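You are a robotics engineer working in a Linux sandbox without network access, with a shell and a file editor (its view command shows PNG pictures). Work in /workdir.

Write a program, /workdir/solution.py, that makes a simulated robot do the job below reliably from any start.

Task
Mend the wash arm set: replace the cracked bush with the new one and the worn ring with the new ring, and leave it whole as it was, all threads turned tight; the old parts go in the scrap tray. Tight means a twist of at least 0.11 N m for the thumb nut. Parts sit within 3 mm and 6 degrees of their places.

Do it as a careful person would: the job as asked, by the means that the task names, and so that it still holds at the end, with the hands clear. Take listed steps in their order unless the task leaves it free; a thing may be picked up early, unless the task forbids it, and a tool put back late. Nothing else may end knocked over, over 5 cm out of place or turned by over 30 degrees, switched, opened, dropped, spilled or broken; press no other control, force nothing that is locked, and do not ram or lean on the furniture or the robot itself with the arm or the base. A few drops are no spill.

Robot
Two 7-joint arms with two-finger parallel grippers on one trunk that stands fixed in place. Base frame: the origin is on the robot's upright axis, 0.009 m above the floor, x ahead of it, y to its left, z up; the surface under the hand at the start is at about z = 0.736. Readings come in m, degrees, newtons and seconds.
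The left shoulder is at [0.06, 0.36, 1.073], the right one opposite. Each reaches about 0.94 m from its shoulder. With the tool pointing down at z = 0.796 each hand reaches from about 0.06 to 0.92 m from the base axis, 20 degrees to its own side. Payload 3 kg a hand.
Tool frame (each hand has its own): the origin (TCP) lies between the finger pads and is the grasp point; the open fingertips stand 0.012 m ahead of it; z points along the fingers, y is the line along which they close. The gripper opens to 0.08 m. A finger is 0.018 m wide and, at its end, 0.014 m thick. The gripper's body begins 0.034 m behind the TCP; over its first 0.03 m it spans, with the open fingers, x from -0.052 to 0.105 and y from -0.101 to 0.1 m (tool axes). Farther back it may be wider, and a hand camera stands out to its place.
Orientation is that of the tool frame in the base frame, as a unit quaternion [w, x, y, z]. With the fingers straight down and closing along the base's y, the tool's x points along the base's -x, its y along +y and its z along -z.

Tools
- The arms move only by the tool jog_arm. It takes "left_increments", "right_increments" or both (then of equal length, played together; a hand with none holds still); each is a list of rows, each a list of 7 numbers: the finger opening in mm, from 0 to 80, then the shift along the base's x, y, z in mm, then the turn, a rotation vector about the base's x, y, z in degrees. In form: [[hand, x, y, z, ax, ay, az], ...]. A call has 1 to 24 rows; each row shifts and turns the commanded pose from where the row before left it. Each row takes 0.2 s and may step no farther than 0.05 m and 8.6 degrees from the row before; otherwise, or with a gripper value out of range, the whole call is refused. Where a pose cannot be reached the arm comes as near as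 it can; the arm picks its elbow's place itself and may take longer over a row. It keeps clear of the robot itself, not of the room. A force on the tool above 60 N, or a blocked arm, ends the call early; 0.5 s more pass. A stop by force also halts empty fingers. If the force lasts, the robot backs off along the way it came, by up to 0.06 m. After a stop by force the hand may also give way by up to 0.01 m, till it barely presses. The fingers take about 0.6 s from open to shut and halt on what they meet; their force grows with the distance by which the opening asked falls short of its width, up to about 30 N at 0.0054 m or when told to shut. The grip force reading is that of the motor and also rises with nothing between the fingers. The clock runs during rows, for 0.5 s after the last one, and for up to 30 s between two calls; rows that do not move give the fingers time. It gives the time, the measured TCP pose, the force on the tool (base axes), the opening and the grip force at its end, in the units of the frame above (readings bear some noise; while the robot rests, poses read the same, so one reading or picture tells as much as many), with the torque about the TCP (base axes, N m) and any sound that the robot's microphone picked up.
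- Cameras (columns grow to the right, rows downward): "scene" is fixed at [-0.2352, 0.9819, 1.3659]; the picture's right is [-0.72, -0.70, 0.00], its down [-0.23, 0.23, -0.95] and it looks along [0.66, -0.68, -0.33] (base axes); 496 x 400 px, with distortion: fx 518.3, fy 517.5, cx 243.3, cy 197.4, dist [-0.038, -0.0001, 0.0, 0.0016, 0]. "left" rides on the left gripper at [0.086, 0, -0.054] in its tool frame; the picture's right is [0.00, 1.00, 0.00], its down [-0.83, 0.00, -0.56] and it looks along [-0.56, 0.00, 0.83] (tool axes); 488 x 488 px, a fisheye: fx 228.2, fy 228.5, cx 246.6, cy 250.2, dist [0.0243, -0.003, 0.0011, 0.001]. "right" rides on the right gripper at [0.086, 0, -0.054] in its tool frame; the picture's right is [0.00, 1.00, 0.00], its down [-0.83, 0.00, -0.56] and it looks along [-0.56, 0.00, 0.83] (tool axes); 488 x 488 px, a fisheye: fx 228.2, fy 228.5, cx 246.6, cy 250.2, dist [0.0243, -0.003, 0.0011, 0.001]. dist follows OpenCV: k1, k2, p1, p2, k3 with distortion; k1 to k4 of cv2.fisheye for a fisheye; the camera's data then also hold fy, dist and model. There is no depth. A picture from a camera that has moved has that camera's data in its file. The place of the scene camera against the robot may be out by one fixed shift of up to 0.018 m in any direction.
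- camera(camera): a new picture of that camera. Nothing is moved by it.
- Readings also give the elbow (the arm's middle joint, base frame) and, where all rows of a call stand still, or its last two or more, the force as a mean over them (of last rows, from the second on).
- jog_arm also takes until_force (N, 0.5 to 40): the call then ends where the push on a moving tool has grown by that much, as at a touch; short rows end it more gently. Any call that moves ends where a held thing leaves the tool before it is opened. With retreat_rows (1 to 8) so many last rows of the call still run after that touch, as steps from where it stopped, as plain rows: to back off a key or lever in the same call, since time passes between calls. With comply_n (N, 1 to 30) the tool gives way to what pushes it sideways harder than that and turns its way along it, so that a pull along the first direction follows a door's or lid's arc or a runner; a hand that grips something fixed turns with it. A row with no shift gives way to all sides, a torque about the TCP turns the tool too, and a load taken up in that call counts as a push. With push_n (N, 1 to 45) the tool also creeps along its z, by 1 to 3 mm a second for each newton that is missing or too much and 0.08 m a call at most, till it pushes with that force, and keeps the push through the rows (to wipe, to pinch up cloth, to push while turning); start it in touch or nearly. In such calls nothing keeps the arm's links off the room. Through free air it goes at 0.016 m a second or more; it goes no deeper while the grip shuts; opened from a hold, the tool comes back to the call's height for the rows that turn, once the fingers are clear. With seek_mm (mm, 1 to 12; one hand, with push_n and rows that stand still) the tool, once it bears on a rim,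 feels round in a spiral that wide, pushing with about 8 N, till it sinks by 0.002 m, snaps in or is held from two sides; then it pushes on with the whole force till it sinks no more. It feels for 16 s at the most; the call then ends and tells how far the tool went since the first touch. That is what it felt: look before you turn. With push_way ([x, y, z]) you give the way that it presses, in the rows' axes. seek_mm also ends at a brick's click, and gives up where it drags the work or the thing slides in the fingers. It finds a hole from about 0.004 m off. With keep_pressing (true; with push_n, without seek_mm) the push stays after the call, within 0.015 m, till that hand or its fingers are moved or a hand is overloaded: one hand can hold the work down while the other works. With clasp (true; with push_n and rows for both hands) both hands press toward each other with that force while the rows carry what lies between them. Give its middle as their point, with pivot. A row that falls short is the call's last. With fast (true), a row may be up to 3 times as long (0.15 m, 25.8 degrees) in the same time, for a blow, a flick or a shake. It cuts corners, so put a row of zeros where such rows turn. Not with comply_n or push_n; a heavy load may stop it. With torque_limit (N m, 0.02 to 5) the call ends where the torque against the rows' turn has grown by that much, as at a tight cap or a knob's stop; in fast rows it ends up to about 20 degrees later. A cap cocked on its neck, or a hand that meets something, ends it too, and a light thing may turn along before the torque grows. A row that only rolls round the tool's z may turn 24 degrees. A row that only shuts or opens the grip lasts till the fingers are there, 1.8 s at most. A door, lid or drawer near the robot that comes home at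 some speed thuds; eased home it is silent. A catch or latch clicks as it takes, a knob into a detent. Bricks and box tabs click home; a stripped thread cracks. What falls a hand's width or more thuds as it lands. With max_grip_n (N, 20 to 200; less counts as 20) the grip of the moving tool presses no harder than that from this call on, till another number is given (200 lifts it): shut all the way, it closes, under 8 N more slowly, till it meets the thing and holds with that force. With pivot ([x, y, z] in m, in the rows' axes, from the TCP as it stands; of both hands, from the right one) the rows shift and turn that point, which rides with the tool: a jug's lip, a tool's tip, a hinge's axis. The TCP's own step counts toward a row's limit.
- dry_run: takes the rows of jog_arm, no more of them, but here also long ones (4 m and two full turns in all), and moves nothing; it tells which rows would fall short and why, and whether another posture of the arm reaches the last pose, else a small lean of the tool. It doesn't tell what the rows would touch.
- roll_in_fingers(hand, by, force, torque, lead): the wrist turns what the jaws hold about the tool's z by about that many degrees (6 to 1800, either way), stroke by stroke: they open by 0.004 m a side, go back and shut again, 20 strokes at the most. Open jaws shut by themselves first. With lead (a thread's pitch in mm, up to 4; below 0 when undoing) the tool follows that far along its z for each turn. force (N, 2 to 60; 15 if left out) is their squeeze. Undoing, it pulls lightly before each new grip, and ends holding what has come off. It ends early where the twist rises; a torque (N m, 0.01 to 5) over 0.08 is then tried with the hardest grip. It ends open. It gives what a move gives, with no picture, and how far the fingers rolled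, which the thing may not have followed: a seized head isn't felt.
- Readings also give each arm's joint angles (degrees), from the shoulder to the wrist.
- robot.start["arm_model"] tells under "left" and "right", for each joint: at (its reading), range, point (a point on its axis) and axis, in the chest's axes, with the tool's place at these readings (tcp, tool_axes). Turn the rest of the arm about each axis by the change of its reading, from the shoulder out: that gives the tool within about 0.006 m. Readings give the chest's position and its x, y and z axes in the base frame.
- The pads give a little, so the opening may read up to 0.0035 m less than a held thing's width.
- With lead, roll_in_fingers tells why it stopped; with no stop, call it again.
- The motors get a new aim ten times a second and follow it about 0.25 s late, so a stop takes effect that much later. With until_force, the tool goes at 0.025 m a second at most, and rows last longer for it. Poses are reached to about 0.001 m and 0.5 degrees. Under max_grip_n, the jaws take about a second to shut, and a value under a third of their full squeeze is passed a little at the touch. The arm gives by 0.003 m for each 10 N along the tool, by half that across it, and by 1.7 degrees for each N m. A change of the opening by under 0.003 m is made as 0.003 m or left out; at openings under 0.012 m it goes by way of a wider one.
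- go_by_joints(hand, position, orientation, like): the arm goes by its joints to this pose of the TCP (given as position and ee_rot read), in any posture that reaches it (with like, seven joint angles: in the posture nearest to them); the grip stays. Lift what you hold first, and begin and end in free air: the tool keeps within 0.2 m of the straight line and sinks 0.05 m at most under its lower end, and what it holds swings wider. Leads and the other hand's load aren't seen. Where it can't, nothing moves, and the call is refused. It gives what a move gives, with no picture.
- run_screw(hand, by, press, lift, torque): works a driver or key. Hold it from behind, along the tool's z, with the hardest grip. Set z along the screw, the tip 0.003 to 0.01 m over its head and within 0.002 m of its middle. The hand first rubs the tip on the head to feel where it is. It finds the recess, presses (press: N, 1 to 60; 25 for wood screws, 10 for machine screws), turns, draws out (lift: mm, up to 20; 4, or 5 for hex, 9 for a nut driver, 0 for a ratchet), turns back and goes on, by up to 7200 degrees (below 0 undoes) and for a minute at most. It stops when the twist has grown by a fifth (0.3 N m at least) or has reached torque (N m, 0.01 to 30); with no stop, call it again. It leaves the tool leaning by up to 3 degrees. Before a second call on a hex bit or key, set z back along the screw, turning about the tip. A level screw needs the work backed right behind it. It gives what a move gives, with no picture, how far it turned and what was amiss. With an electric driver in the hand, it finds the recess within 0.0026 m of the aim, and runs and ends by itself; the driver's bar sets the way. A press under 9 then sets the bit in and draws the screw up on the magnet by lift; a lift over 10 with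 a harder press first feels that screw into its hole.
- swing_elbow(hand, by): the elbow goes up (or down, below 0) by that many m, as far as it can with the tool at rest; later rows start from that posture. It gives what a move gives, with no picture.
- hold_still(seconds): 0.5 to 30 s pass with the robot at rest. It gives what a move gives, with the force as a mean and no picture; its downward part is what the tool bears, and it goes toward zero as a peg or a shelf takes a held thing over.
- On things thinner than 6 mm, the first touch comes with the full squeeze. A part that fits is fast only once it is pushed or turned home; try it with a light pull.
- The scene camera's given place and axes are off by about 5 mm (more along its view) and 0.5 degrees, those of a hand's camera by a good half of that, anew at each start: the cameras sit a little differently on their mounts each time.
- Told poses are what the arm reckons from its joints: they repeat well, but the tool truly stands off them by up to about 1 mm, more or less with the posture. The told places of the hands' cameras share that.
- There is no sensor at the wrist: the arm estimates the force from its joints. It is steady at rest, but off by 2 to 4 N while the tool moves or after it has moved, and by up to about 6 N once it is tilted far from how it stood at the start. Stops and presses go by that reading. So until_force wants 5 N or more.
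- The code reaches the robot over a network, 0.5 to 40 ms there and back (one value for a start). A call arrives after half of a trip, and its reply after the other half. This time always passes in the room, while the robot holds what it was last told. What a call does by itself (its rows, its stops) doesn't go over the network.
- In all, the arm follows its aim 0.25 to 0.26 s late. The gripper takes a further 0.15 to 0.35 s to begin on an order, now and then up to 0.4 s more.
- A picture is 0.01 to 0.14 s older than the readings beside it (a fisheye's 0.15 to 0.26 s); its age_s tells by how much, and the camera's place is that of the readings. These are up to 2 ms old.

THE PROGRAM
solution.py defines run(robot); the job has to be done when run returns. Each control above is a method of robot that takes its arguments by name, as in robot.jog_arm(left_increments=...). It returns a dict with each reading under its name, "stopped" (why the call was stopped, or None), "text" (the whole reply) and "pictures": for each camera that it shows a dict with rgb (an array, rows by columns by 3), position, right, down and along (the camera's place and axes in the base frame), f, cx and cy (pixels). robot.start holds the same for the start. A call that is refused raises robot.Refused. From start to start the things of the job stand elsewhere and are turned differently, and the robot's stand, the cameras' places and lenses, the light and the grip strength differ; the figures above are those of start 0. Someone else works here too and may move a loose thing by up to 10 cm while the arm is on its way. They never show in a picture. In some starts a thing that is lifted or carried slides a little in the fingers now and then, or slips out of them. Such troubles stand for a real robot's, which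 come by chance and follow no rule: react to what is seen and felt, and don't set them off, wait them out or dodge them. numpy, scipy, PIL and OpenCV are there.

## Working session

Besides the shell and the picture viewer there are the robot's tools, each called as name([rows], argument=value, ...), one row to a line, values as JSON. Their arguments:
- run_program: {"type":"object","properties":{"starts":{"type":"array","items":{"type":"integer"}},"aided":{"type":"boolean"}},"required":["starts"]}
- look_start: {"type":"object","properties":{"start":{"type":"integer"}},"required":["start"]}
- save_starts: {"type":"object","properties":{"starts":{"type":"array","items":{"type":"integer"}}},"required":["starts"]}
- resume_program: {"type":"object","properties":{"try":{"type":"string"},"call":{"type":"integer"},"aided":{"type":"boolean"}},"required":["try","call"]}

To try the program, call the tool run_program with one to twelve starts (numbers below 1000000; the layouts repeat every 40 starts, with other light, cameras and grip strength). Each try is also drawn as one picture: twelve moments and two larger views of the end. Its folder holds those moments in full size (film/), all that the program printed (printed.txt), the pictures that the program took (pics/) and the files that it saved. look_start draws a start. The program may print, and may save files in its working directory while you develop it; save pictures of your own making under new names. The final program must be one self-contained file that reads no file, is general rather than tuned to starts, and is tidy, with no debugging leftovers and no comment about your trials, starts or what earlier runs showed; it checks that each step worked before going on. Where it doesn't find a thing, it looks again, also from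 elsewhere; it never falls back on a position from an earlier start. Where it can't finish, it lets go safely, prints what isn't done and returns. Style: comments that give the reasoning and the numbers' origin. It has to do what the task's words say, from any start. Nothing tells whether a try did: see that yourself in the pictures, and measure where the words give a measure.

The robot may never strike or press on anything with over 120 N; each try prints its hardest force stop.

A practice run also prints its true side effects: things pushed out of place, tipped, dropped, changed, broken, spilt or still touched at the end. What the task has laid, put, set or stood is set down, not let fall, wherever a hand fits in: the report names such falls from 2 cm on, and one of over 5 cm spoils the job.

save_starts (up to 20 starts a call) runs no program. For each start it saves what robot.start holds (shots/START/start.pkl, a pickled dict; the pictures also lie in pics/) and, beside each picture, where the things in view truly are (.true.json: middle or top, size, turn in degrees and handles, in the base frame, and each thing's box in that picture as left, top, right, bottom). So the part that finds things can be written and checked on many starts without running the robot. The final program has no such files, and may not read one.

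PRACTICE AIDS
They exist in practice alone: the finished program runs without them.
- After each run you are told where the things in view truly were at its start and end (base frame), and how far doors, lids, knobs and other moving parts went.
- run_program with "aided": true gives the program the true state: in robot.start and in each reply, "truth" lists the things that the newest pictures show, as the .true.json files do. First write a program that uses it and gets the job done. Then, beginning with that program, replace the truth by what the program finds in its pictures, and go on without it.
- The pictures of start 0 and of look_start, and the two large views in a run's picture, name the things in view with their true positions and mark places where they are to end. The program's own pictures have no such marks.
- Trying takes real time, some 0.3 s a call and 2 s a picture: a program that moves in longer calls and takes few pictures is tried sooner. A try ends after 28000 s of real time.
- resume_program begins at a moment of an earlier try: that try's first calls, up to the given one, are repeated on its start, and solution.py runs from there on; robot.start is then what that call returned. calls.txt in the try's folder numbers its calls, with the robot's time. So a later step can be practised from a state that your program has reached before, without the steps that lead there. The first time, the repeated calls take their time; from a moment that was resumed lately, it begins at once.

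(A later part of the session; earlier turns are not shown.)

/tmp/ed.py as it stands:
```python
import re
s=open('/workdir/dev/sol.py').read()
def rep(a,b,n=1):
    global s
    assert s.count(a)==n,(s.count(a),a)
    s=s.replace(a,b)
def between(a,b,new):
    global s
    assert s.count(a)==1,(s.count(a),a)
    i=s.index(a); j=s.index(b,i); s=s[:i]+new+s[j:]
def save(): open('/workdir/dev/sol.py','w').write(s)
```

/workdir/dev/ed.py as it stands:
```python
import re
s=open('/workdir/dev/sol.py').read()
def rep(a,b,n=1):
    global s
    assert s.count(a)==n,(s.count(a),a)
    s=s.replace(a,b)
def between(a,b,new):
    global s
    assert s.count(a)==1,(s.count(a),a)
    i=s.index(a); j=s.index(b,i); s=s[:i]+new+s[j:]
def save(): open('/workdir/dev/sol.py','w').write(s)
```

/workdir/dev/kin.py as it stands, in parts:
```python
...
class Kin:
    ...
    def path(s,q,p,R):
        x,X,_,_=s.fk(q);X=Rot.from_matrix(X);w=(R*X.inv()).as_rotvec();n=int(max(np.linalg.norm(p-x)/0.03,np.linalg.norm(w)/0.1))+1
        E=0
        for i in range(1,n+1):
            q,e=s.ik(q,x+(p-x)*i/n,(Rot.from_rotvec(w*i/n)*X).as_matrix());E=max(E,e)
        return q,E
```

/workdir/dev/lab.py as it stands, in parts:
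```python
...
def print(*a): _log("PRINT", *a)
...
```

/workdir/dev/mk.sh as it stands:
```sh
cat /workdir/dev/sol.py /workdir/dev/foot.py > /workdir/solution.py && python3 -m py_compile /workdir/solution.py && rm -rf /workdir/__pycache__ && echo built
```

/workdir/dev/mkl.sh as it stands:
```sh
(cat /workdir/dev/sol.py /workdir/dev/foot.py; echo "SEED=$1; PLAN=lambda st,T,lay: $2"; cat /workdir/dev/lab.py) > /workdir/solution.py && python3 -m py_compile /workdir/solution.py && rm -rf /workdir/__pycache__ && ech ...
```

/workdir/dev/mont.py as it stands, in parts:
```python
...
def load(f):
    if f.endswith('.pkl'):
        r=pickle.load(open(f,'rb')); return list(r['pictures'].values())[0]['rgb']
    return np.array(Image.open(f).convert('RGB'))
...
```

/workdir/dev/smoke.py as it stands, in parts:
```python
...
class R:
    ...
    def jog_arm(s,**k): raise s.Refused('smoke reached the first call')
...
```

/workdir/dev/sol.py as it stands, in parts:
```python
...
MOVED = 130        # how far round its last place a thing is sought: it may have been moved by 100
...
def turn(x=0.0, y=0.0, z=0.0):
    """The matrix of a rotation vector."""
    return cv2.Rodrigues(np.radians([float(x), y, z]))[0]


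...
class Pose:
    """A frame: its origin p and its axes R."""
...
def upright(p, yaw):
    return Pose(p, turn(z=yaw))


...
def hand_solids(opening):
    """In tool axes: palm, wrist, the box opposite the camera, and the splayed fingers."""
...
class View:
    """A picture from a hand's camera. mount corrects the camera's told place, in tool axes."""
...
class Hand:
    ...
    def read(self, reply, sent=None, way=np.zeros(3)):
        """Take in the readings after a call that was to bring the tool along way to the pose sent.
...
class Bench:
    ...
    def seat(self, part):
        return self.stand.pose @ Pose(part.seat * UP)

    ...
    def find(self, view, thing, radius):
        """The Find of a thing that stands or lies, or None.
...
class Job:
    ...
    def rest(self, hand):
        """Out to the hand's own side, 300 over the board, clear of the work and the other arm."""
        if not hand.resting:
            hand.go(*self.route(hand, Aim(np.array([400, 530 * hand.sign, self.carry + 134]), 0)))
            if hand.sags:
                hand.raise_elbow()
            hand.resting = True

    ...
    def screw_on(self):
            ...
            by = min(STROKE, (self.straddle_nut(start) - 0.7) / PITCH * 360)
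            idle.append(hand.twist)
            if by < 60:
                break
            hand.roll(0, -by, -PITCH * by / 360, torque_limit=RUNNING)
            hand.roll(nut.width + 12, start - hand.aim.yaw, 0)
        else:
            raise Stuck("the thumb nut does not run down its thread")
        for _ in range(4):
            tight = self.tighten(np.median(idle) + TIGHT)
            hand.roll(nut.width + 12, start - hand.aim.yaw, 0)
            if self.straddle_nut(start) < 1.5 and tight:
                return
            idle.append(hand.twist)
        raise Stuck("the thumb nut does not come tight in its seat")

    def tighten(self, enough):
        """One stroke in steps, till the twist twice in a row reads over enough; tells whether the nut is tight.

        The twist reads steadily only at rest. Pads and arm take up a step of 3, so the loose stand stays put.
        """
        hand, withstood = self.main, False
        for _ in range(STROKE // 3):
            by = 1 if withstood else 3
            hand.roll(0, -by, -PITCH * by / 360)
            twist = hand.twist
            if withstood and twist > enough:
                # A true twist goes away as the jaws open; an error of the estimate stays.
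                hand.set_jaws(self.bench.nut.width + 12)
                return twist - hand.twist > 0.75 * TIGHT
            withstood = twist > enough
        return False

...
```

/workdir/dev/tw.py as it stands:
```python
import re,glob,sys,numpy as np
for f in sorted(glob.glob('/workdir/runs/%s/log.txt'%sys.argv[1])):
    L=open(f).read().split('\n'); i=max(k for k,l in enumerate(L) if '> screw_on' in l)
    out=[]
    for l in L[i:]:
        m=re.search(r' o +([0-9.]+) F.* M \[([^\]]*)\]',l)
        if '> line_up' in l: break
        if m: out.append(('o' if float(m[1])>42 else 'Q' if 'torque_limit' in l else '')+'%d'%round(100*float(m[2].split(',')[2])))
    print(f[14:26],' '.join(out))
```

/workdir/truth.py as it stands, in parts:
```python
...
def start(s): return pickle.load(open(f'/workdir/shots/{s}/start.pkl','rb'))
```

```bash
cd /workdir && cp dev/sol.py solution.py; cat dev/sd.py | head -30; grep -n "class View" -A48 dev/sol.py; grep -n "def look_at_stand" -A22 dev/sol.py; grep -n "    def locate" -A28 dev/sol.py | head -90; cat runs/045_start129/pics/$(ls runs/045_start129/pics | grep json | sed -n 10p); ls runs/045_start129/pics | grep png | tr '\n' ' '
```

```text
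import glob,re,sys
for d in sorted(sum((glob.glob('/workdir/runs/'+p) for p in sys.argv[1:]),[])):
    L=[re.sub(' +',' ',l) for l in open(d+'/log.txt')]
    cur=None
    for i,l in enumerate(L):
        m=re.search(r'> (scrap|mount|lay_aside|lay_ready) (.*)',l)
        if m: cur=m[2]
        if '> set_down' in l and cur.startswith('cracked'):
            J=[x for x in L[i+1:i+9] if 'jog_' in x][:3]
            t=[float(x.split()[0]) for x in [l]+J]
            print(d[-11:],l.split('>')[1].strip(),[round(b-a,1) for a,b in zip(t,t[1:])],[re.search(r'-> \[(.*?)\] o (\S+)',x).groups() for x in J],re.search(r'jog_ . (\d+)',J[0])[1])
475:class View:
476-    """A picture from a hand's camera. mount corrects the camera's told place, in tool axes."""
477-
478-    def __init__(self, picture, tool):
479-        self.lens, self.tool = picture, tool
480-        self.hand = []      # the hand's own solids, as far as they are to hide things
481-        axes = np.column_stack([picture["right"], picture["down"], picture["along"]])
482-        self.told = tool.inverse() @ Pose(1000 * np.asarray(picture["position"]), axes)
483-        self.set_mount(Pose())
484-        image = cv2.GaussianBlur(np.asarray(picture["rgb"], np.float32), (0, 0), 0.7)
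485-        self.gradients = gradients(image)
486-        self.log = np.log(image + 5)
487-        # Exposure and colour cast change from picture to picture; the board is the reference.
488-        green = self.log[is_green(self.log)]
489-        self.grey = (np.median(green, 0) - np.insert(BOARD_COLOUR, 1, 0) if len(green) > 2000
490-                     else np.log([140.0] * 3))
491-
492-    def set_mount(self, mount):
493-        self.mount, self.camera = mount, self.tool @ mount @ self.told
494-
495-    def project(self, points):
496-        lens, seen = self.lens, self.camera.local(points)
497-        off_axis = np.hypot(seen[..., 0], seen[..., 1]) + 1e-9
498-        angle = np.arctan2(off_axis, seen[..., 2])
499-        scale = angle * np.polyval([*lens["dist"][::-1], 1], angle ** 2) / off_axis
500-        return seen[..., :2] * scale[..., None] * (lens["f"], lens["fy"]) + (lens["cx"], lens["cy"])
501-
502-    def sees(self, points, blockers=()):
503-        """Which points lie in the image circle, behind neither the hand nor a (pose, solids)."""
504-        pixels, size = self.project(points), len(self.log)
505-        seen = (apart(pixels, (self.lens["cx"], self.lens["cy"])) < 0.52 * size)
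506-        seen &= (abs(pixels - size / 2) < size / 2 - 4).all(-1)
507-        for pose, solids in [(self.tool, self.hand), *blockers]:
508-            eye, local = pose.local(self.camera.p), pose.local(points[seen])
509-            seen[seen] = ~np.any([solid.hides(eye, local) for solid in solids], 0)
510-        return seen
511-
512-    def likeness(self, log_colours, colour):
513-        """From 0 to 1. Strong colours vary more with the light, and brightness most."""
514-        red, green, blue = np.moveaxis(log_colours - self.grey, -1, 0)
515-        spread = [0.13 + 0.25 * np.hypot(*colour[:2])] * 2 + [0.45 + 0.3 * abs(colour[2])]
516-        off = (np.stack([red - green, blue - green, green], -1) - colour) / spread
517-        return np.exp(-0.5 * (off ** 2).sum(-1))
518-
519-    @cached_property
520-    def edge_field(self):
521-        return edge_directions(self.log, 1.3)
522-
523-    def agreement(self, edges, pose, shifts):
1339:    def look_at_stand(self, hand):
1340-        view = hand.look()
1341-        if not self.bench.follow(self.bench.stand, view):
1342-            raise Mishap("the stand is not where it was")
1343-        return view
1344-
1345-    def check_hold(self, hand, view):
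1346-        """Measure the held part in the fingers; tells whether it was made out."""
1347-        found = self.bench.find_held(view, hand.part)
1348-        if found:
1349-            hand.part.pose, hand.hold = found.pose, hand.tool.inverse() @ found.pose
1350-        return bool(found)
1351-
1352-    def recover(self, part):
1353-        """After a mishap: lay down what is still held, draw back and find the part again."""
1354-        bench = self.bench
1355-        hand = next((hand for hand in self.hands if not hand.resting), self.main)
1356-        if hand.part:
1357-            self.lift(hand)
1358-            self.lay_down(hand, self.main, part.lean)
1359-            return
1360-        hand.set_jaws(max(hand.jaws, part.width + 12))
1361-        hand.go(hand.aim.at(max(self.carry, hand.tool.p[2])))
1108:    def locate(self, thing, *views, radius=MOVED):
1109-        """Measure a thing anew, in the view that shows it best; tells whether it was found."""
1110-        found = best(self.find(view, thing, radius) for view in views)
1111-        if found:
1112-            self.place(thing, found.pose)
1113-            thing.doubt = found.doubt
1114-        return bool(found)
1115-
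1116-    def follow(self, thing, view):
1117-        """Like locate, but unless the thing has plainly moved, what was known keeps its weight."""
1118-        found = self.find(view, thing, MOVED)
1119-        if found:
1120-            _, pose, doubt = found
1121-            if pose.differs(thing.pose, 100 * thing.long) > 1.5 * doubt:
1122-                thing.doubt = MOVED
1123-            self.place(thing, thing.pose.toward(pose, thing.doubt ** 2 / (thing.doubt ** 2 + doubt ** 2)))
1124-            thing.doubt = min(thing.doubt, doubt)
1125-        return bool(found)
1126-
1127:    def locate_on_spindle(self, view, part, heights):
1128-        """Update a part that is on the spindle, with its foot at about one of the heights."""
1129-        turned = wrap(part.pose.yaw - self.stand.pose.yaw, 180)
1130-        for yaws in ([0, -8, 8], range(15, 166, 6)) if part.long else ([0],):
1131-            guesses = [self.stand.pose @ upright(height * UP, wrap(turned + yaw, 180))
1132-                       for height in heights for yaw in yaws]
1133-            # The bores have up to 1 mm of play on the spindle.
1134-            found = self.confirm(view, part, guesses, (0.5, 0.5, 2, 0, 0, 5 * part.long), SHADED)
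1135-            if found and apart(found.pose.p, self.stand.pose.p) < 6:
1136-                part.pose = found.pose
1137-                return True
1138-        return False
1139-
1140-    def refresh(self, view, *but):
1141-        """Keep up with all that lies near the hand and in plain view."""
1142-        for thing in self.things:
1143-            if thing.pose and thing not in (*self.stack, *but) and apart(thing.pose.p, view.tool.p) < 300:
1144-                blockers = self.blockers(thing, *(self.stack if thing is self.stand else ()))
1145-                if view.sees(thing.pose.world(thing.patch), blockers).mean() > 0.8:
1146-                    self.follow(thing, view)
1147-
1148-
1149-# ---------------------------------------------------------------------------------
1150-# The job
1151-# ---------------------------------------------------------------------------------
1152-
1153-class Job:
1154-    def __init__(self, robot):
1155-        self.robot = robot
{"position": [0.7504, 0.0134, 0.9399], "right": [0.8185, 0.5741, 0.0209], "down": [0.4626, -0.6804, 0.5683], "along": [0.3405, -0.4555, -0.8226], "f": 228.2, "cx": 246.6, "cy": 250.2, "fy": 228.5, "dist": [0.0243, -0.003, 0.0011, 0.001], "model": "fisheye", "age_s": 0.168}000_left.png 000_right.png 000_scene.png 004_right.png 006_right.png 010_right.png 013_right.png 019_right.png 023_right.png 027_right.png 031_right.png 035_right.png 039_right.png 043_right.png 050_right.png 056_right.png 067_right.png 073_right.png 076_right.png 085_right.png 091_right.png 094_right.png 103_right.png 109_right.png 112_right.png 121_right.png 127_right.png 131_right.png 140_right.png 145_right.png 149_right.png 151_right.png 158_right.png 164_right.png 168_right.png 171_right.png 178_right.png 184_right.png 189_left.png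 192_left.png 199_left.png 204_left.png 210_right.png 212_right.png 220_right.png 225_right.png 226_right.png 229_right.png 231_right.png 239_right.png 244_right.png 247_right.png 250_right.png 257_right.png 262_right.png 263_right.png 267_right.png 269_right.png 277_right.png 283_right.png 286_right.png 289_right.png 293_right.png 296_right.png 299_right.png 303_right.png 396_right.png 415_right.png 417_right.png 418_right.png 421_right.png 
```

```bash
cd /workdir && cat > /tmp/tc.py <<'EOF'
import json,glob,numpy as np,sys
for f in sorted(glob.glob('runs/%s/pics/*_%s.json'%(sys.argv[1],sys.argv[2]))):
    p=json.load(open(f))
    A=np.column_stack([p['right'],p['down'],p['along']])
    T=np.column_stack([[0,1,0],[-0.829,0,-0.559],[-0.559,0,0.829]])
    R=A@T.T
    tcp=1000*np.array(p['position'])-R@np.array([86,0,-54])
    if np.hypot(tcp[0]-801,tcp[1]+55)<15: print(f[-14:-5],np.round(tcp,1),round(np.degrees(np.arctan2(-R[1,0],-R[0,0]))),np.round(R[:,2],3))
EOF
python3 /tmp/tc.py 045_start129 right; grep -n "camera" runs/045_start129/calls.txt | tail -n 16 | tr '\n' ';'
```

```text
006_right [803.9 -57.2 907.5] 78 [ 0.024  0.013 -1.   ]
010_right [801.8 -56.3 907.6] -55 [ 0.031  0.005 -0.999]
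013_right [801.8 -56.4 913. ] -55 [ 0.031  0.005 -0.999]
019_right [801.5 -56.7 883.7] -55 [ 0.026  0.006 -1.   ]
023_right [801.8 -56.9 885.3] -55 [ 0.024  0.003 -1.   ]
027_right [801.  -56.9 886.9] -55 [ 0.024  0.003 -1.   ]
031_right [801.1 -56.4 888.1] -55 [ 0.026  0.006 -0.999]
035_right [801.3 -56.9 889.2] -55 [ 0.025  0.005 -1.   ]
039_right [801.4 -57.1 889.8] -55 [ 0.028  0.004 -0.999]
043_right [800.7 -56.5 891. ] -55 [ 0.028  0.002 -0.999]
050_right [801.9 -56.8 891.9] -55 [ 0.032  0.002 -0.999]
056_right [801.4 -56.9 892.5] -55 [ 0.028  0.007 -0.999]
076_right [803.4 -57.2 912.1] 78 [ 0.031  0.014 -0.999]
094_right [803.1 -57.8 912.6] 78 [ 0.025  0.016 -0.999]
131_right [799.6 -54.5 912.4] 162 [ 0.694 -0.224 -0.684]
178_right [801.  -54.8 913.9] 162 [ 0.691 -0.228 -0.685]
184_right [799.7 -54.4 912.2] 162 [ 0.696 -0.223 -0.682]
239_right [801.7 -57.1 912.1] 78 [ 0.025  0.013 -0.999]
244_right [802.  -58.  912.2] 78 [ 0.026  0.013 -0.999]
257_right [802.1 -57.1 912.6] 78 [ 0.027  0.01  -0.999]
262_right [802.2 -57.3 912.7] 78 [ 0.025  0.009 -1.   ]
263_right [802.3 -57.4 912.5] 78 [ 0.025  0.009 -1.   ]
277_right [802.3 -54.6 913.1] -151 [ 0.021  0.007 -1.   ]
283_right [802.5 -54.4 889.9] -151 [ 0.017  0.007 -1.   ]
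286_right [802.3 -54.7 889. ] -151 [ 0.019  0.007 -1.   ]
289_right [802.5 -54.6 887.3] -151 [ 0.018  0.009 -1.   ]
293_right [802.4 -54.3 886.6] -151 [ 0.022  0.008 -1.   ]
296_right [802.  -54.5 885.6] -151 [ 0.02   0.005 -1.   ]
299_right [802.6 -54.3 884.2] -151 [ 0.017  0.008 -1.   ]
303_right [802.9 -53.9 882.7] -151 [ 0.021  0.007 -1.   ]
396_right [802.5 -54.7 883.1] -151 [ 0.02   0.009 -1.   ]
415_right [801.9 -54.  882.5] -151 [ 0.018  0.009 -1.   ]
417_right [802.7 -54.2 912.8] -151 [ 0.027  0.012 -0.999]
418_right [802.6 -54.2 912.7] -151 [ 0.027  0.012 -0.999]
230:230 369.6 s camera;233:233 373.0 s camera;235:235 375.8 s camera;243:243 388.2 s camera;248:248 397.7 s camera;251:251 406.4 s camera;254:254 414.2 s camera;257:257 422.5 s camera;260:260 430.2 s camera;263:263 438.8 s camera;266:266 446.7 s camera;356:356 535.0 s camera;374:374 553.4 s camera;376:376 554.6 s camera;377:377 555.0 s camera;380:380 563.5 s camera;
```

```bash
cd /workdir && cat > /tmp/sf.py <<'EOF'
import json,glob,numpy as np,sys,cv2
sys.path.insert(0,'/workdir/dev')
from sol import *
b=Bench(upright((772,-49,745),-102)); 
b.stand.pose=upright((801,-55,745),-102)
for f in sorted(glob.glob('runs/045_start129/pics/*_right.json')):
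    n=int(f[-14:-11])
    if n<270: continue
    p=json.load(open(f)); p['rgb']=cv2.imread(f[:-4]+'png')[...,::-1]
    A=np.column_stack([p['right'],p['down'],p['along']])
    T=np.column_stack([[0,1,0],[-0.829,0,-0.559],[-0.559,0,0.829]])
    R=A@T.T
    tcp=1000*np.array(p['position'])-R@np.array([86,0,-54])
    v=View(p,Pose(tcp,R)); v.hand=hand_solids(48)
    b.stack=[b.new_bush,b.wash_arm,b.new_ring,b.rinse_arm,b.nut]
    for t in b.stack: t.pose=b.seat(t)
    r=b.find(v,b.stand,MOVED)
    print(n,np.round(tcp,1), r and (np.round(r.pose.p,1),round(r.pose.yaw,1),round(r.doubt,1)))
EOF
python3 /tmp/sf.py; rm -rf dev/__pycache__
```

```text
277 [802.3 -54.6 913.1] (array([798.2, -52.8, 745. ]), np.float64(-102.0), np.float64(4.2))
283 [802.5 -54.4 889.9] (array([797.3, -52.1, 745. ]), np.float64(-101.7), np.float64(3.6))
286 [802.3 -54.7 889. ] (array([797.1, -52.2, 745. ]), np.float64(-101.6), np.float64(3.6))
289 [802.5 -54.6 887.3] (array([797.2, -52.4, 745. ]), np.float64(-101.5), np.float64(3.6))
293 [802.4 -54.3 886.6] (array([797.2, -52.3, 745. ]), np.float64(-101.6), np.float64(3.6))
296 [802.  -54.5 885.6] (array([796.9, -52.4, 745. ]), np.float64(-101.6), np.float64(3.5))
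299 [802.6 -54.3 884.2] (array([797.4, -52.5, 745. ]), np.float64(-101.7), np.float64(3.4))
303 [802.9 -53.9 882.7] (array([797.5, -52.3, 745. ]), np.float64(-101.6), np.float64(3.4))
396 [802.5 -54.7 883.1] (array([800.7, -51.3, 745. ]), np.float64(-100.1), np.float64(3.3))
415 [801.9 -54.  882.5] (array([801.5, -53. , 745. ]), np.float64(-101.2), np.float64(3.3))
417 [802.7 -54.2 912.8] (array([802. , -52.8, 745. ]), np.float64(-101.2), np.float64(4.1))
418 [802.6 -54.2 912.7] (array([801.9, -52.7, 745. ]), np.float64(-101.1), np.float64(4.1))
421 [ 553.2 -321.5  943.8] (array([798. , -67.9, 745. ]), np.float64(-100.8), np.float64(10.2))
```

```bash
cd /workdir/dev && cat > /tmp/e.py <<'EOF'
exec(open('ed.py').read())
rep('''        for _ in range(4):
            tight = self.tighten(''','''        for _ in range(10):
            tight = self.tighten(''')
between('''        """One stroke in steps, till''','''            by = 1 if withstood''','''        """A stroke in steps, till the twist twice in a row reads over enough; tells whether the nut is tight.

        The twist reads steadily only at rest. Pads and arm take up a step of 3, so the loose stand does not turn.
        The stroke is a quarter turn: in a longer one, a grip that is off the axis would drag the stand round.
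        """
        hand, withstood = self.main, False
        for _ in range(90 // 3):
''')
save()
EOF
python3 /tmp/e.py; awk 'length>120' sol.py; sed -n 1771,1822p sol.py; sh mk.sh
```

```text
    def screw_on(self):
        """Run the nut down its thread and tighten it."""
        bench, hand, nut = self.bench, self.main, self.bench.nut
        start = self.stroke_ends()[1]
        if hand.part:
            # It bears on the stud; half a mm more presses it into the thread with 2 N.
            hand.roll(0, -STROKE, -PITCH * STROKE / 360 - 0.5)
            hand.part = None
            hand.roll(nut.width + 12, start - hand.aim.yaw, 0)
        else:
            hand.jaws = nut.width + 12
            self.travel(hand, Aim(bench.stand.pose.p, start))
        idle = []       # the twists read with open jaws: the estimate's zero is off by up to 0.25 N m
        # Long strokes stop too late for a thread that comes tight, so they end 0.7 over the seat.
        for _ in range(14):
            by = min(STROKE, (self.straddle_nut(start) - 0.7) / PITCH * 360)
            idle.append(hand.twist)
            if by < 60:
                break
            hand.roll(0, -by, -PITCH * by / 360, torque_limit=RUNNING)
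            hand.roll(nut.width + 12, start - hand.aim.yaw, 0)
        else:
            raise Stuck("the thumb nut does not run down its thread")
        for _ in range(10):
            tight = self.tighten(np.median(idle) + TIGHT)
            hand.roll(nut.width + 12, start - hand.aim.yaw, 0)
            if self.straddle_nut(start) < 1.5 and tight:
                return
            idle.append(hand.twist)
        raise Stuck("the thumb nut does not come tight in its seat")

    def tighten(self, enough):
        """A stroke in steps, till the twist twice in a row reads over enough; tells whether the nut is tight.

        The twist reads steadily only at rest. Pads and arm take up a step of 3, so the loose stand does not turn.
        The stroke is a quarter turn: in a longer one, a grip that is off the axis would drag the stand round.
        """
        hand, withstood = self.main, False
        for _ in range(90 // 3):
            by = 1 if withstood else 3
            hand.roll(0, -by, -PITCH * by / 360)
            twist = hand.twist
            if withstood and twist > enough:
                # A true twist goes away as the jaws open; an error of the estimate stays.
                hand.set_jaws(self.bench.nut.width + 12)
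                return twist - hand.twist > 0.75 * TIGHT
            withstood = twist > enough
        return False

    # ----- the steps

    def persist(self, part, attempt):
built
```

run_program(starts=[129,116,32,35,113,110], aided=true)

```text
start 129: the program ran to its end; ended at 537 s after 361 calls; force stops 0; side effects: none; picture: runs/048_start129/film.png
truly, at the start (base frame, m): new bush middle [0.689, 0.226, 0.753], turned -130.0 degrees; grey wash arm middle [0.801, -0.055, 0.815], turned -102.0 degrees; new ring middle [0.734, 0.135, 0.752], turned 92.0 degrees; steel rinse arm middle [0.801, -0.055, 0.854], turned -102.0 degrees; thumb nut middle [0.801, -0.055, 0.875], turned -102.0 degrees; cracked bush middle [0.801, -0.055, 0.793], turned -102.0 degrees; worn ring middle [0.801, -0.055, 0.836], turned -102.0 degrees; scrap tray top [0.635, -0.337, 0.749], turned -102.0 degrees; scrap tray middle [0.635, -0.337, 0.76], turned -102.0 degrees
truly, at the end (base frame, m): new bush middle [0.799, -0.056, 0.793], turned -180.0 degrees; grey wash arm middle [0.798, -0.056, 0.815], turned -100.0 degrees; new ring middle [0.798, -0.056, 0.836], turned 78.0 degrees; steel rinse arm middle [0.798, -0.057, 0.854], turned -100.0 degrees; thumb nut middle [0.798, -0.056, 0.875], turned 136.0 degrees; cracked bush middle [0.632, -0.348, 0.757], turned -175.0 degrees; worn ring middle [0.641, -0.301, 0.756], turned -102.0 degrees; scrap tray top [0.634, -0.337, 0.749], turned -102.0 degrees; scrap tray middle [0.634, -0.337, 0.76], turned -102.0 degrees; red crew t-shirt middle [0.741, -0.617, 0.783], its own corners (two of the hem, then the upper outer ends) [[0.648, -0.606, 0.742], [0.755, -0.602, 0.74], [0.636, -0.727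, 0.751], [0.686, -0.545, 0.74]], the middle of its top edge [0.842, -0.671, 0.743], 12% lying open
[534] Done: the set is whole and tight, and the old parts are in the tray.

start 116: the program ran to its end; ended at 670 s after 477 calls; force stops 0; side effects: none; picture: runs/048_start116/film.png
truly, at the start (base frame, m): new bush middle [0.675, 0.013, 0.768], turned -87.0 degrees; grey wash arm middle [0.76, -0.158, 0.83], turned -104.0 degrees; new ring middle [0.633, 0.12, 0.767], turned 99.0 degrees; steel rinse arm middle [0.76, -0.158, 0.869], turned -104.0 degrees; thumb nut middle [0.76, -0.158, 0.89], turned -104.0 degrees; cracked bush middle [0.76, -0.158, 0.808], turned -104.0 degrees; worn ring middle [0.76, -0.158, 0.851], turned -104.0 degrees; scrap tray top [0.583, -0.434, 0.764], turned -104.0 degrees; scrap tray middle [0.583, -0.434, 0.775], turned -104.0 degrees
truly, at the end (base frame, m): new bush middle [0.76, -0.158, 0.808], turned -104.0 degrees; grey wash arm middle [0.76, -0.158, 0.83], turned -105.0 degrees; new ring middle [0.76, -0.158, 0.851], turned 158.0 degrees; steel rinse arm middle [0.76, -0.157, 0.869], turned -105.0 degrees; thumb nut middle [0.76, -0.158, 0.89], turned 129.0 degrees; cracked bush middle [0.58, -0.445, 0.772], turned -129.0 degrees; worn ring middle [0.59, -0.399, 0.771], turned -104.0 degrees; scrap tray top [0.583, -0.434, 0.764], turned -104.0 degrees; scrap tray middle [0.583, -0.434, 0.775], turned -104.0 degrees; red crew t-shirt middle [0.679, -0.718, 0.798], its own corners (two of the hem, then the upper outer ends) [[0.586, -0.703, 0.757], [0.693, -0.702, 0.756], [0.569, -0.823, 0.766], [0.626, -0.643, 0.755]], the middle of its top edge [0.778, -0.775, 0.759], 12% lying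 open
[309] Trying again: the steel rinse arm slipped out of the fingers.
[668] Done: the set is whole and tight, and the old parts are in the tray.

start 32: the program ran to its end; ended at 426 s after 262 calls; force stops 0; side effects: none; picture: runs/048_start32/film.png
truly, at the start (base frame, m): new bush middle [0.737, 0.203, 0.768], turned 99.0 degrees; grey wash arm middle [0.767, -0.038, 0.83], turned -100.0 degrees; new ring middle [0.622, 0.206, 0.767], turned 32.0 degrees; steel rinse arm middle [0.767, -0.038, 0.869], turned -100.0 degrees; thumb nut middle [0.767, -0.038, 0.89], turned -100.0 degrees; cracked bush middle [0.767, -0.038, 0.808], turned -100.0 degrees; worn ring middle [0.767, -0.038, 0.851], turned -100.0 degrees; scrap tray top [0.609, -0.325, 0.764], turned -100.0 degrees; scrap tray middle [0.609, -0.325, 0.775], turned -100.0 degrees; green kit board middle [0.737, -0.033, 0.757], turned -100.0 degrees; service stand middle [0.767, -0.038, 0.826], turned -100.0 degrees
truly, at the end (base frame, m): new bush middle [0.767, -0.038, 0.808], turned 50.0 degrees; grey wash arm middle [0.767, -0.039, 0.83], turned -100.0 degrees; new ring middle [0.767, -0.039, 0.851], turned 32.0 degrees; steel rinse arm middle [0.768, -0.038, 0.869], turned -100.0 degrees; thumb nut middle [0.767, -0.038, 0.89], turned 136.0 degrees; cracked bush middle [0.606, -0.337, 0.772], turned -154.0 degrees; worn ring middle [0.615, -0.291, 0.771], turned -90.0 degrees; scrap tray top [0.609, -0.325, 0.764], turned -100.0 degrees; scrap tray middle [0.609, -0.325, 0.775], turned -100.0 degrees; red crew t-shirt middle [0.724, -0.602, 0.797], its own corners (two of the hem, then the upper outer ends) [[0.631, -0.593, 0.757], [0.738, -0.586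, 0.755], [0.623, -0.715, 0.766], [0.667, -0.531, 0.755]], the middle of its top edge [0.827, -0.653, 0.758], 12% lying open
[423] Done: the set is whole and tight, and the old parts are in the tray.

start 35: the program ran to its end; ended at 548 s after 368 calls; force stops 0; side effects: none; picture: runs/048_start35/film.png
truly, at the start (base frame, m): new bush middle [0.704, 0.1, 0.764], turned -60.0 degrees; grey wash arm middle [0.793, -0.036, 0.826], turned -99.0 degrees; new ring middle [0.645, 0.143, 0.763], turned -170.0 degrees; steel rinse arm middle [0.793, -0.036, 0.865], turned -99.0 degrees; thumb nut middle [0.793, -0.036, 0.887], turned -99.0 degrees; cracked bush middle [0.793, -0.036, 0.804], turned -99.0 degrees; worn ring middle [0.793, -0.036, 0.847], turned -99.0 degrees; scrap tray top [0.643, -0.327, 0.76], turned -99.0 degrees; scrap tray middle [0.643, -0.327, 0.771], turned -99.0 degrees; red crew t-shirt middle [0.766, -0.6, 0.794], its own corners (two of the hem, then the upper outer ends) [[0.672, -0.594, 0.754], [0.778, -0.584, 0.752], [0.667, -0.716, 0.762], [0.706, -0.531, 0.752]], the middle of its top edge [0.87, -0.648, 0.755], 12% lying open
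truly, at the end (base frame, m): new bush middle [0.793, -0.036, 0.804], turned -72.0 degrees; grey wash arm middle [0.792, -0.036, 0.826], turned -98.0 degrees; new ring middle [0.792, -0.036, 0.847], turned -170.0 degrees; steel rinse arm middle [0.792, -0.037, 0.865], turned -99.0 degrees; thumb nut middle [0.792, -0.036, 0.887], turned -134.0 degrees; cracked bush middle [0.641, -0.338, 0.768], turned -171.0 degrees; worn ring middle [0.648, -0.29, 0.767], turned -107.0 degrees; scrap tray top [0.643, -0.327, 0.76], turned -99.0 degrees; scrap tray middle [0.643, -0.327, 0.771], turned -99.0 degrees
[180] Trying again: the grey wash arm slipped out of the fingers.
[545] Done: the set is whole and tight, and the old parts are in the tray.

start 113: the program ran to its end; ended at 540 s after 383 calls; force stops 0; side effects: none; picture: runs/048_start113/film.png
truly, at the start (base frame, m): new bush middle [0.518, 0.27, 0.76], turned 176.0 degrees; grey wash arm middle [0.728, 0.044, 0.822], turned -83.0 degrees; new ring middle [0.607, 0.195, 0.759], turned -174.0 degrees; steel rinse arm middle [0.728, 0.044, 0.861], turned -83.0 degrees; thumb nut middle [0.728, 0.044, 0.883], turned -83.0 degrees; cracked bush middle [0.728, 0.044, 0.8], turned -83.0 degrees; worn ring middle [0.728, 0.044, 0.843], turned -83.0 degrees; scrap tray top [0.663, -0.277, 0.756], turned -83.0 degrees; scrap tray middle [0.663, -0.277, 0.767], turned -83.0 degrees; service stand middle [0.728, 0.044, 0.819], turned -83.0 degrees; green kit board middle [0.698, 0.04, 0.749], turned -83.0 degrees
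truly, at the end (base frame, m): new bush middle [0.728, 0.043, 0.8], turned 102.0 degrees; grey wash arm middle [0.728, 0.043, 0.822], turned -83.0 degrees; new ring middle [0.728, 0.044, 0.843], turned 171.0 degrees; steel rinse arm middle [0.728, 0.044, 0.861], turned -83.0 degrees; thumb nut middle [0.727, 0.044, 0.883], turned 154.0 degrees; cracked bush middle [0.666, -0.288, 0.764], turned -83.0 degrees; worn ring middle [0.66, -0.242, 0.763], turned -157.0 degrees; scrap tray top [0.663, -0.277, 0.756], turned -83.0 degrees
[538] Done: the set is whole and tight, and the old parts are in the tray.

start 110: the program ran to its end; ended at 581 s after 436 calls; force stops 0; side effects: none; picture: runs/048_start110/film.png
truly, at the start (base frame, m): new bush middle [0.763, 0.045, 0.769], turned 100.0 degrees; grey wash arm middle [0.78, -0.19, 0.831], turned -103.0 degrees; new ring middle [0.814, -0.025, 0.768], turned -103.0 degrees; steel rinse arm middle [0.78, -0.19, 0.87], turned -103.0 degrees; thumb nut middle [0.78, -0.19, 0.891], turned -103.0 degrees; cracked bush middle [0.78, -0.19, 0.809], turned -103.0 degrees; worn ring middle [0.78, -0.19, 0.852], turned -103.0 degrees; scrap tray top [0.609, -0.469, 0.765], turned -103.0 degrees; scrap tray middle [0.609, -0.469, 0.776], turned -103.0 degrees
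truly, at the end (base frame, m): new bush middle [0.78, -0.189, 0.809], turned 54.0 degrees; grey wash arm middle [0.78, -0.188, 0.831], turned -103.0 degrees; new ring middle [0.78, -0.189, 0.852], turned -151.0 degrees; steel rinse arm middle [0.78, -0.189, 0.87], turned -102.0 degrees; thumb nut middle [0.78, -0.189, 0.891], turned 132.0 degrees; cracked bush middle [0.607, -0.48, 0.773], turned -128.0 degrees; worn ring middle [0.618, -0.434, 0.772], turned -103.0 degrees; scrap tray top [0.609, -0.468, 0.765], turned -103.0 degrees; scrap tray middle [0.609, -0.468, 0.776], turned -103.0 degrees
[579] Done: the set is whole and tight, and the old parts are in the tray.
```

```bash
cd /workdir && cp dev/sol.py solution.py; python3 dev/tw.py '048*'; cat > /tmp/sw.py <<'EOF'
import pickle,sys
S=pickle.load(open('/workdir/runs/%s/rec.pkl'%sys.argv[1],'rb'))
V=S['views'] if isinstance(S,dict) else S[0]
last=None
for v in V:
    t=v['truth'].get('service stand')
    if t and (t['centre'],t['yaw'])!=last: print(v['n'],v['t'],t['centre'],t['yaw'],v['tool'][0].round(1)); last=(t['centre'],t['yaw'])
EOF
python3 /tmp/sw.py 048_start129; grep -n "> screw_on" runs/048_start129/log.txt
```

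```text
048_start110 1 o-2 Q-7 o-8 Q-5 o-8 Q-4 o3 Q-5 o-7 Q-3 o-5 Q-18 o-7 -10 -15 -18 -12 -12 -17 -10 -10 -14 -9 -7 -11 -11 -5 -3 -1 -5 -8 -2 -5 -6 -5 -6 -8 -8 -3 -5 -5 -8 -5 o0 -3 -8 -7 -4 0 -5 -5 -7 -10 1 3 1 3 -4 -4 -7 -8 -5 -2 0 1 -4 -10 -14 -11 -8 -7 -6 -14 -14 o-10 -4 -6 -16 -10 -12 -12 -7 -7 -5 -3 -7 -6 -7 -5 -11 -12 -12 -5 -11 -17 -19 -12 -10 -12 -9 -8 -10 -8 -17 -15 o-11 -10 -12 -13 -9 -5 -6 -2 -5 -8 -7 -7 -7 1 7 2 0 -6 -8 -7 -7 -5 -1 3 -5 -5 -4 -2 -2 0 -7 o-7 -4 -2 -6 -8 -10 -12 -14 -9 -8 -15 -11 -5 -4 -2 -1 -4 -7 -8 -5 1 -8 -11 -10 -14 -12 -13 -10 -6 -14 -6 o-12 -11 -15 -4 -11 -5 -1 20 65 73 o-3 o-1 o-20
048_start113 11 o12 Q12 o-4 Q13 o21 Q-5 o17 Q4 o3 Q-1 o13 Q11 o14 14 6 5 8 11 19 13 24 0 3 -3 1 13 6 0 13 8 8 4 15 8 26 13 15 10 -2 8 15 1 0 o14 3 7 14 19 4 7 10 3 6 2 0 -4 2 6 10 14 15 1 -6 -4 7 -2 8 6 0 16 1 10 21 9 o10 6 7 -3 16 9 8 8 2 20 9 11 7 15 7 16 4 8 -4 -7 11 13 14 1 1 13 7 15 6 4 7 o-1 11 5 2 -1 15 17 10 15 15 20 15 9 26 20 69 118 o11 o8 o2
048_start116 20 o-7 Q4 o5 Q-2 o6 Q15 o4 Q-1 o6 Q0 o29 Q21 o-5 -10 -2 -3 14 2 4 7 6 9 -2 -8 -1 14 4 3 3 -2 2 0 1 -12 -2 10 20 9 15 -5 -3 -7 3 o-3 0 2 -1 7 13 22 12 13 11 1 8 13 12 20 17 25 36 31 21 24 22 29 18 5 -1 -2 5 11 8 5 o8 14 10 8 9 8 8 15 15 16 22 20 23 27 21 11 12 6 5 5 18 10 0 0 2 -5 -10 -4 -5 -1 3 o4 -5 -10 5 -2 -5 -5 2 -1 9 10 7 5 4 17 21 27 32 8 21 21 34 37 84 89 o25 o15 o15
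048_start129 9 o-11 Q-6 o5 Q-10 o-8 Q-10 o2 Q-4 o-15 Q10 o4 Q-8 o-12 Q10 o-6 -8 -7 -9 1 -13 -4 -10 -5 -13 1 -7 6 -14 -12 -13 0 -2 -10 -8 8 3 4 -7 1 1 -8 -3 -8 -5 -10 o-12 -6 -10 -3 -11 5 7 -4 -10 -14 -16 1 2 2 0 -4 -9 -20 1 -9 -15 -22 8 -14 -7 -3 -3 -12 -3 -9 -4 o1 o-2 -12 -11 -9 -2 -12 -11 -1 -2 4 5 1 -7 -11 15 -12 18 82 57 o-15 o-4 o-14
048_start32/ -24 o-11 Q-4 o-25 Q-23 o-20 Q-24 o-18 Q-7 o-14 Q-14 o-11 Q-23 o-16 Q-26 o-18 o-43 Q-49 o-24 -2 56 95 o-24 o-17 o-30
048_start35/ 15 o14 Q0 o7 Q-9 o-7 Q1 o9 Q11 o-4 Q7 o8 Q3 o3 o0 Q11 o-3 -7 -14 4 15 9 5 -17 0 -11 -7 -3 13 -10 -5 -1 1 -20 1 10 19 -2 13 5 15 13 -11 -11 8 -1 -3 o-6 -17 -1 -3 -6 -13 -2 14 13 -17 8 7 6 7 6 -16 5 -1 12 -6 -4 -2 -10 5 -1 4 1 7 6 5 -3 o15 11 2 6 -2 12 7 9 9 14 18 17 1 9 10 7 27 29 20 28 45 49 o2 o4 o-3 o0
3 7.5 [0.801, -0.055, 0.811] -102.0 [730.8 -44.  977.5]
27 72.7 [0.801, -0.056, 0.811] -102.0 [801.7 -56.4 887.4]
247 382.5 [0.799, -0.055, 0.811] -101.0 [800.3 -56.9 889.4]
265 434.5 [0.799, -0.056, 0.811] -101.0 [800.6 -56.6 882.2]
300 471.1 [0.798, -0.056, 0.811] -100.0 [800.6 -56.8 881.3]
462: 375.4 #244   > screw_on
```

```bash
cd /workdir && grep -n "jog_" runs/048_start35/log.txt | tail -n 14 | cut -c1-200; cat > solution.py <<'EOF'
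import numpy as np
def run(robot):
    print('start', robot.start['right_moment'], robot.start['right_opening'], robot.start['right_position'])
    r = robot.camera(camera='right'); print([(t['name'],t['yaw']) for t in r['truth'] if 'nut' in str(t) or 'stand' in str(t)])
    r = robot.jog_arm(right_increments=[[0,0,0,0,0,0,0]]*2); print('shut', r['right_moment'], r['right_opening'])
    for i in range(12):
        r = robot.jog_arm(right_increments=[[0,0,0,0,0,0,0],[0,0,0,0,0,0,-1]])
        m=r['right_moment'][2]
        r = robot.camera(camera='right'); print(m,[t['yaw'] for t in r['truth'] if 'nut' in str(t) or 'stand' in str(t)])
    r = robot.jog_arm(right_increments=[[50,0,0,0,0,0,0]]*2); print('open', r['right_moment'], r['right_opening'])
EOF
```

```text
611: 526.2 #351    jog_ r 2 [ 0.   0.  -0.   0.1  0.  -3. ]  -> [791.9 -36.2 894.3] o 34.4 F [ 1.9 -1.9  3.1] M [-0.3, 0.06, 0.07]    J [  14   64   21   46  -20   71 -136] 
612: 527.1 #352    jog_ r 2 [ 0.   0.  -0.   0.1  0.  -3. ]  -> [791.9 -36.2 894.3] o 34.4 F [ 4.2 -0.5  2.8] M [-0.26, -0.04, 0.27]    J [  15   64   20   46  -19   71 -133] 
613: 528.1 #353    jog_ r 2 [ 0.   0.  -0.   0.1  0.  -3. ]  -> [791.9 -36.2 894.3] o 34.4 F [ 2.4 -0.3  1.4] M [-0.13, -0.13, 0.29]    J [  15   64   20   46  -19   71 -130] 
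614: 529.0 #354    jog_ r 2 [ 0.   0.  -0.   0.1  0.  -3. ]  -> [791.8 -36.2 894.3] o 34.4 F [ 1.2 -2.   2.6] M [-0.24, -0.16, 0.2]    J [  15   64   19   46  -19   71 -127] 
615: 529.9 #355    jog_ r 2 [ 0.   0.  -0.   0.1  0.  -3. ]  -> [791.8 -36.2 894.3] o 34.4 F [ 3.2 -1.9  2.1] M [-0.26, -0.02, 0.28]    J [  15   64   19   46  -18   71 -124] 
616: 530.9 #356    jog_ r 2 [ 0.   0.  -0.   0.1  0.  -3. ]  -> [791.7 -36.2 894.2] o 34.4 F [ 1.3 -2.1  1. ] M [-0.21, -0.21, 0.45]    J [  15   64   19   46  -18   71 -122] 
617: 531.8 #357    jog_ r 2 [ 0.  0. -0.  0.  0. -1.]  -> [791.5 -36.1 894.2] o 34.4 F [ 1.5 -1.2  2.3] M [-0.17, -0.27, 0.49]    J [  15   64   19   46  -18   71 -121] 
618: 532.9 #358    jog_ r 1 [0. 0. 0. 0. 0. 0.]  -> [791.5 -36.2 894.2] o 48.4 F [ 0.1 -0.7  2. ] M [0.17, -0.19, 0.02]    J [  16   64   18   46  -18   71 -120] 
619: 534.3 #359    jog_ r 4 [ 0.   0.   0.  -1.1 -0.5 61. ]  -> [791.6 -35.7 894.8] o 48.4 F [0.  0.6 2.1] M [-0.28, -0.06, 0.04]    J [  12   65   26   46  -25   72 -180] 
624: 535.9 #361     jog_ r 1 [-0.9 -0.8 -0.2 -0.2  0.4 -0. ]  -> [790.5 -36.3 894.7] o 48.4 F [1.8 0.4 1.8] M [-0.04, 0.18, -0.03]    J [  12   65   26   45  -25   73 -179] 
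625: 536.8 #362   jog_ r 1 [ 0.   0.  29.1  0.2 -0.4  0. ]  -> [790.7 -36.3 923.6] o 48.4 F [0.9 1.3 1.4] M [-0.08, 0.03, 0.0]    J [  12   63   26   45  -24   74 -179] 
634: 543.2 #365   jog_ r 24 [-176.3 -214.4   23.2   -0.5    1.2 -169.6]  -> [ 615.8 -250.1  947.3] o 48.4 F [0.8 0.3 1.2] M [0.1, 0.28, -0.13]    J [  4  12   7 122  -2  46 -29] 
635: 545.1 #366   jog_ r 7 [-51.4 -62.5   6.8  -0.    0.  -49.5]  -> [ 564.9 -312.3  954.1] o 48.4 F [2.3 0.3 0.8] M [0.21, 0.41, -0.02]    J [  4   3   1 134   0  43  14] 
644: 547.6 #368   jog_ r 7 [-164.1 -217.2  103.5    0.1   -0.1    8.4]  -> [ 399.7 -529.1 1058. ] o 48.4 F [ 0.4 -0.2  0.4] M [0.04, 0.17, 0.08]    J [-10 -30 -16 150  -9  60 -19] 
```

resume_program(try="048_start35", call=358, aided=true)

```text
start 35: the program ran to its end; ended at 548 s after 27 calls; force stops 0; side effects: none; picture: runs/049_start35/film.png
truly, at the start (base frame, m): new bush middle [0.704, 0.1, 0.764], turned -60.0 degrees; grey wash arm middle [0.793, -0.036, 0.826], turned -99.0 degrees; new ring middle [0.645, 0.143, 0.763], turned -170.0 degrees; steel rinse arm middle [0.793, -0.036, 0.865], turned -99.0 degrees; thumb nut middle [0.793, -0.036, 0.887], turned -99.0 degrees; cracked bush middle [0.793, -0.036, 0.804], turned -99.0 degrees; worn ring middle [0.793, -0.036, 0.847], turned -99.0 degrees; scrap tray top [0.643, -0.327, 0.76], turned -99.0 degrees; scrap tray middle [0.643, -0.327, 0.771], turned -99.0 degrees; red crew t-shirt middle [0.766, -0.6, 0.794], its own corners (two of the hem, then the upper outer ends) [[0.672, -0.594, 0.754], [0.778, -0.584, 0.752], [0.667, -0.716, 0.762], [0.706, -0.531, 0.752]], the middle of its top edge [0.87, -0.648, 0.755], 12% lying open
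truly, at the end (base frame, m): new bush middle [0.793, -0.036, 0.804], turned -72.0 degrees; grey wash arm middle [0.792, -0.036, 0.826], turned -99.0 degrees; new ring middle [0.792, -0.036, 0.847], turned -170.0 degrees; steel rinse arm middle [0.792, -0.037, 0.865], turned -99.0 degrees; thumb nut middle [0.792, -0.036, 0.887], turned -134.0 degrees; cracked bush middle [0.641, -0.338, 0.768], turned -171.0 degrees; worn ring middle [0.648, -0.29, 0.767], turned -107.0 degrees; scrap tray top [0.643, -0.327, 0.76], turned -99.0 degrees; service stand middle [0.792, -0.036, 0.823], turned -99.0 degrees; green kit board middle [0.763, -0.031, 0.753], turned -99.0 degrees; wash arm leaflet middle [1.035, -0.072, 0.883], turned -99.0 degrees; scrap tray middle [0.643, -0.327, 0.771], turned -99.0 degrees
start [0.17, -0.19, 0.02] 0.0484 [0.7918, -0.0361, 0.8944]
[('thumb nut', -134.0), ('service stand', -99.0)]
shut [0.11, -0.13, 0.11] 0.0344
0.51 [-134.0, -99.0]
0.65 [-134.0, -99.0]
0.63 [-134.0, -99.0]
0.73 [-134.0, -99.0]
0.66 [-134.0, -99.0]
0.6 [-134.0, -99.0]
0.61 [-134.0, -99.0]
0.72 [-134.0, -99.0]
0.49 [-134.0, -99.0]
0.6 [-134.0, -99.0]
0.56 [-134.0, -99.0]
0.6 [-134.0, -99.0]
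open [0.12, 0.1, 0.16] 0.0503
```

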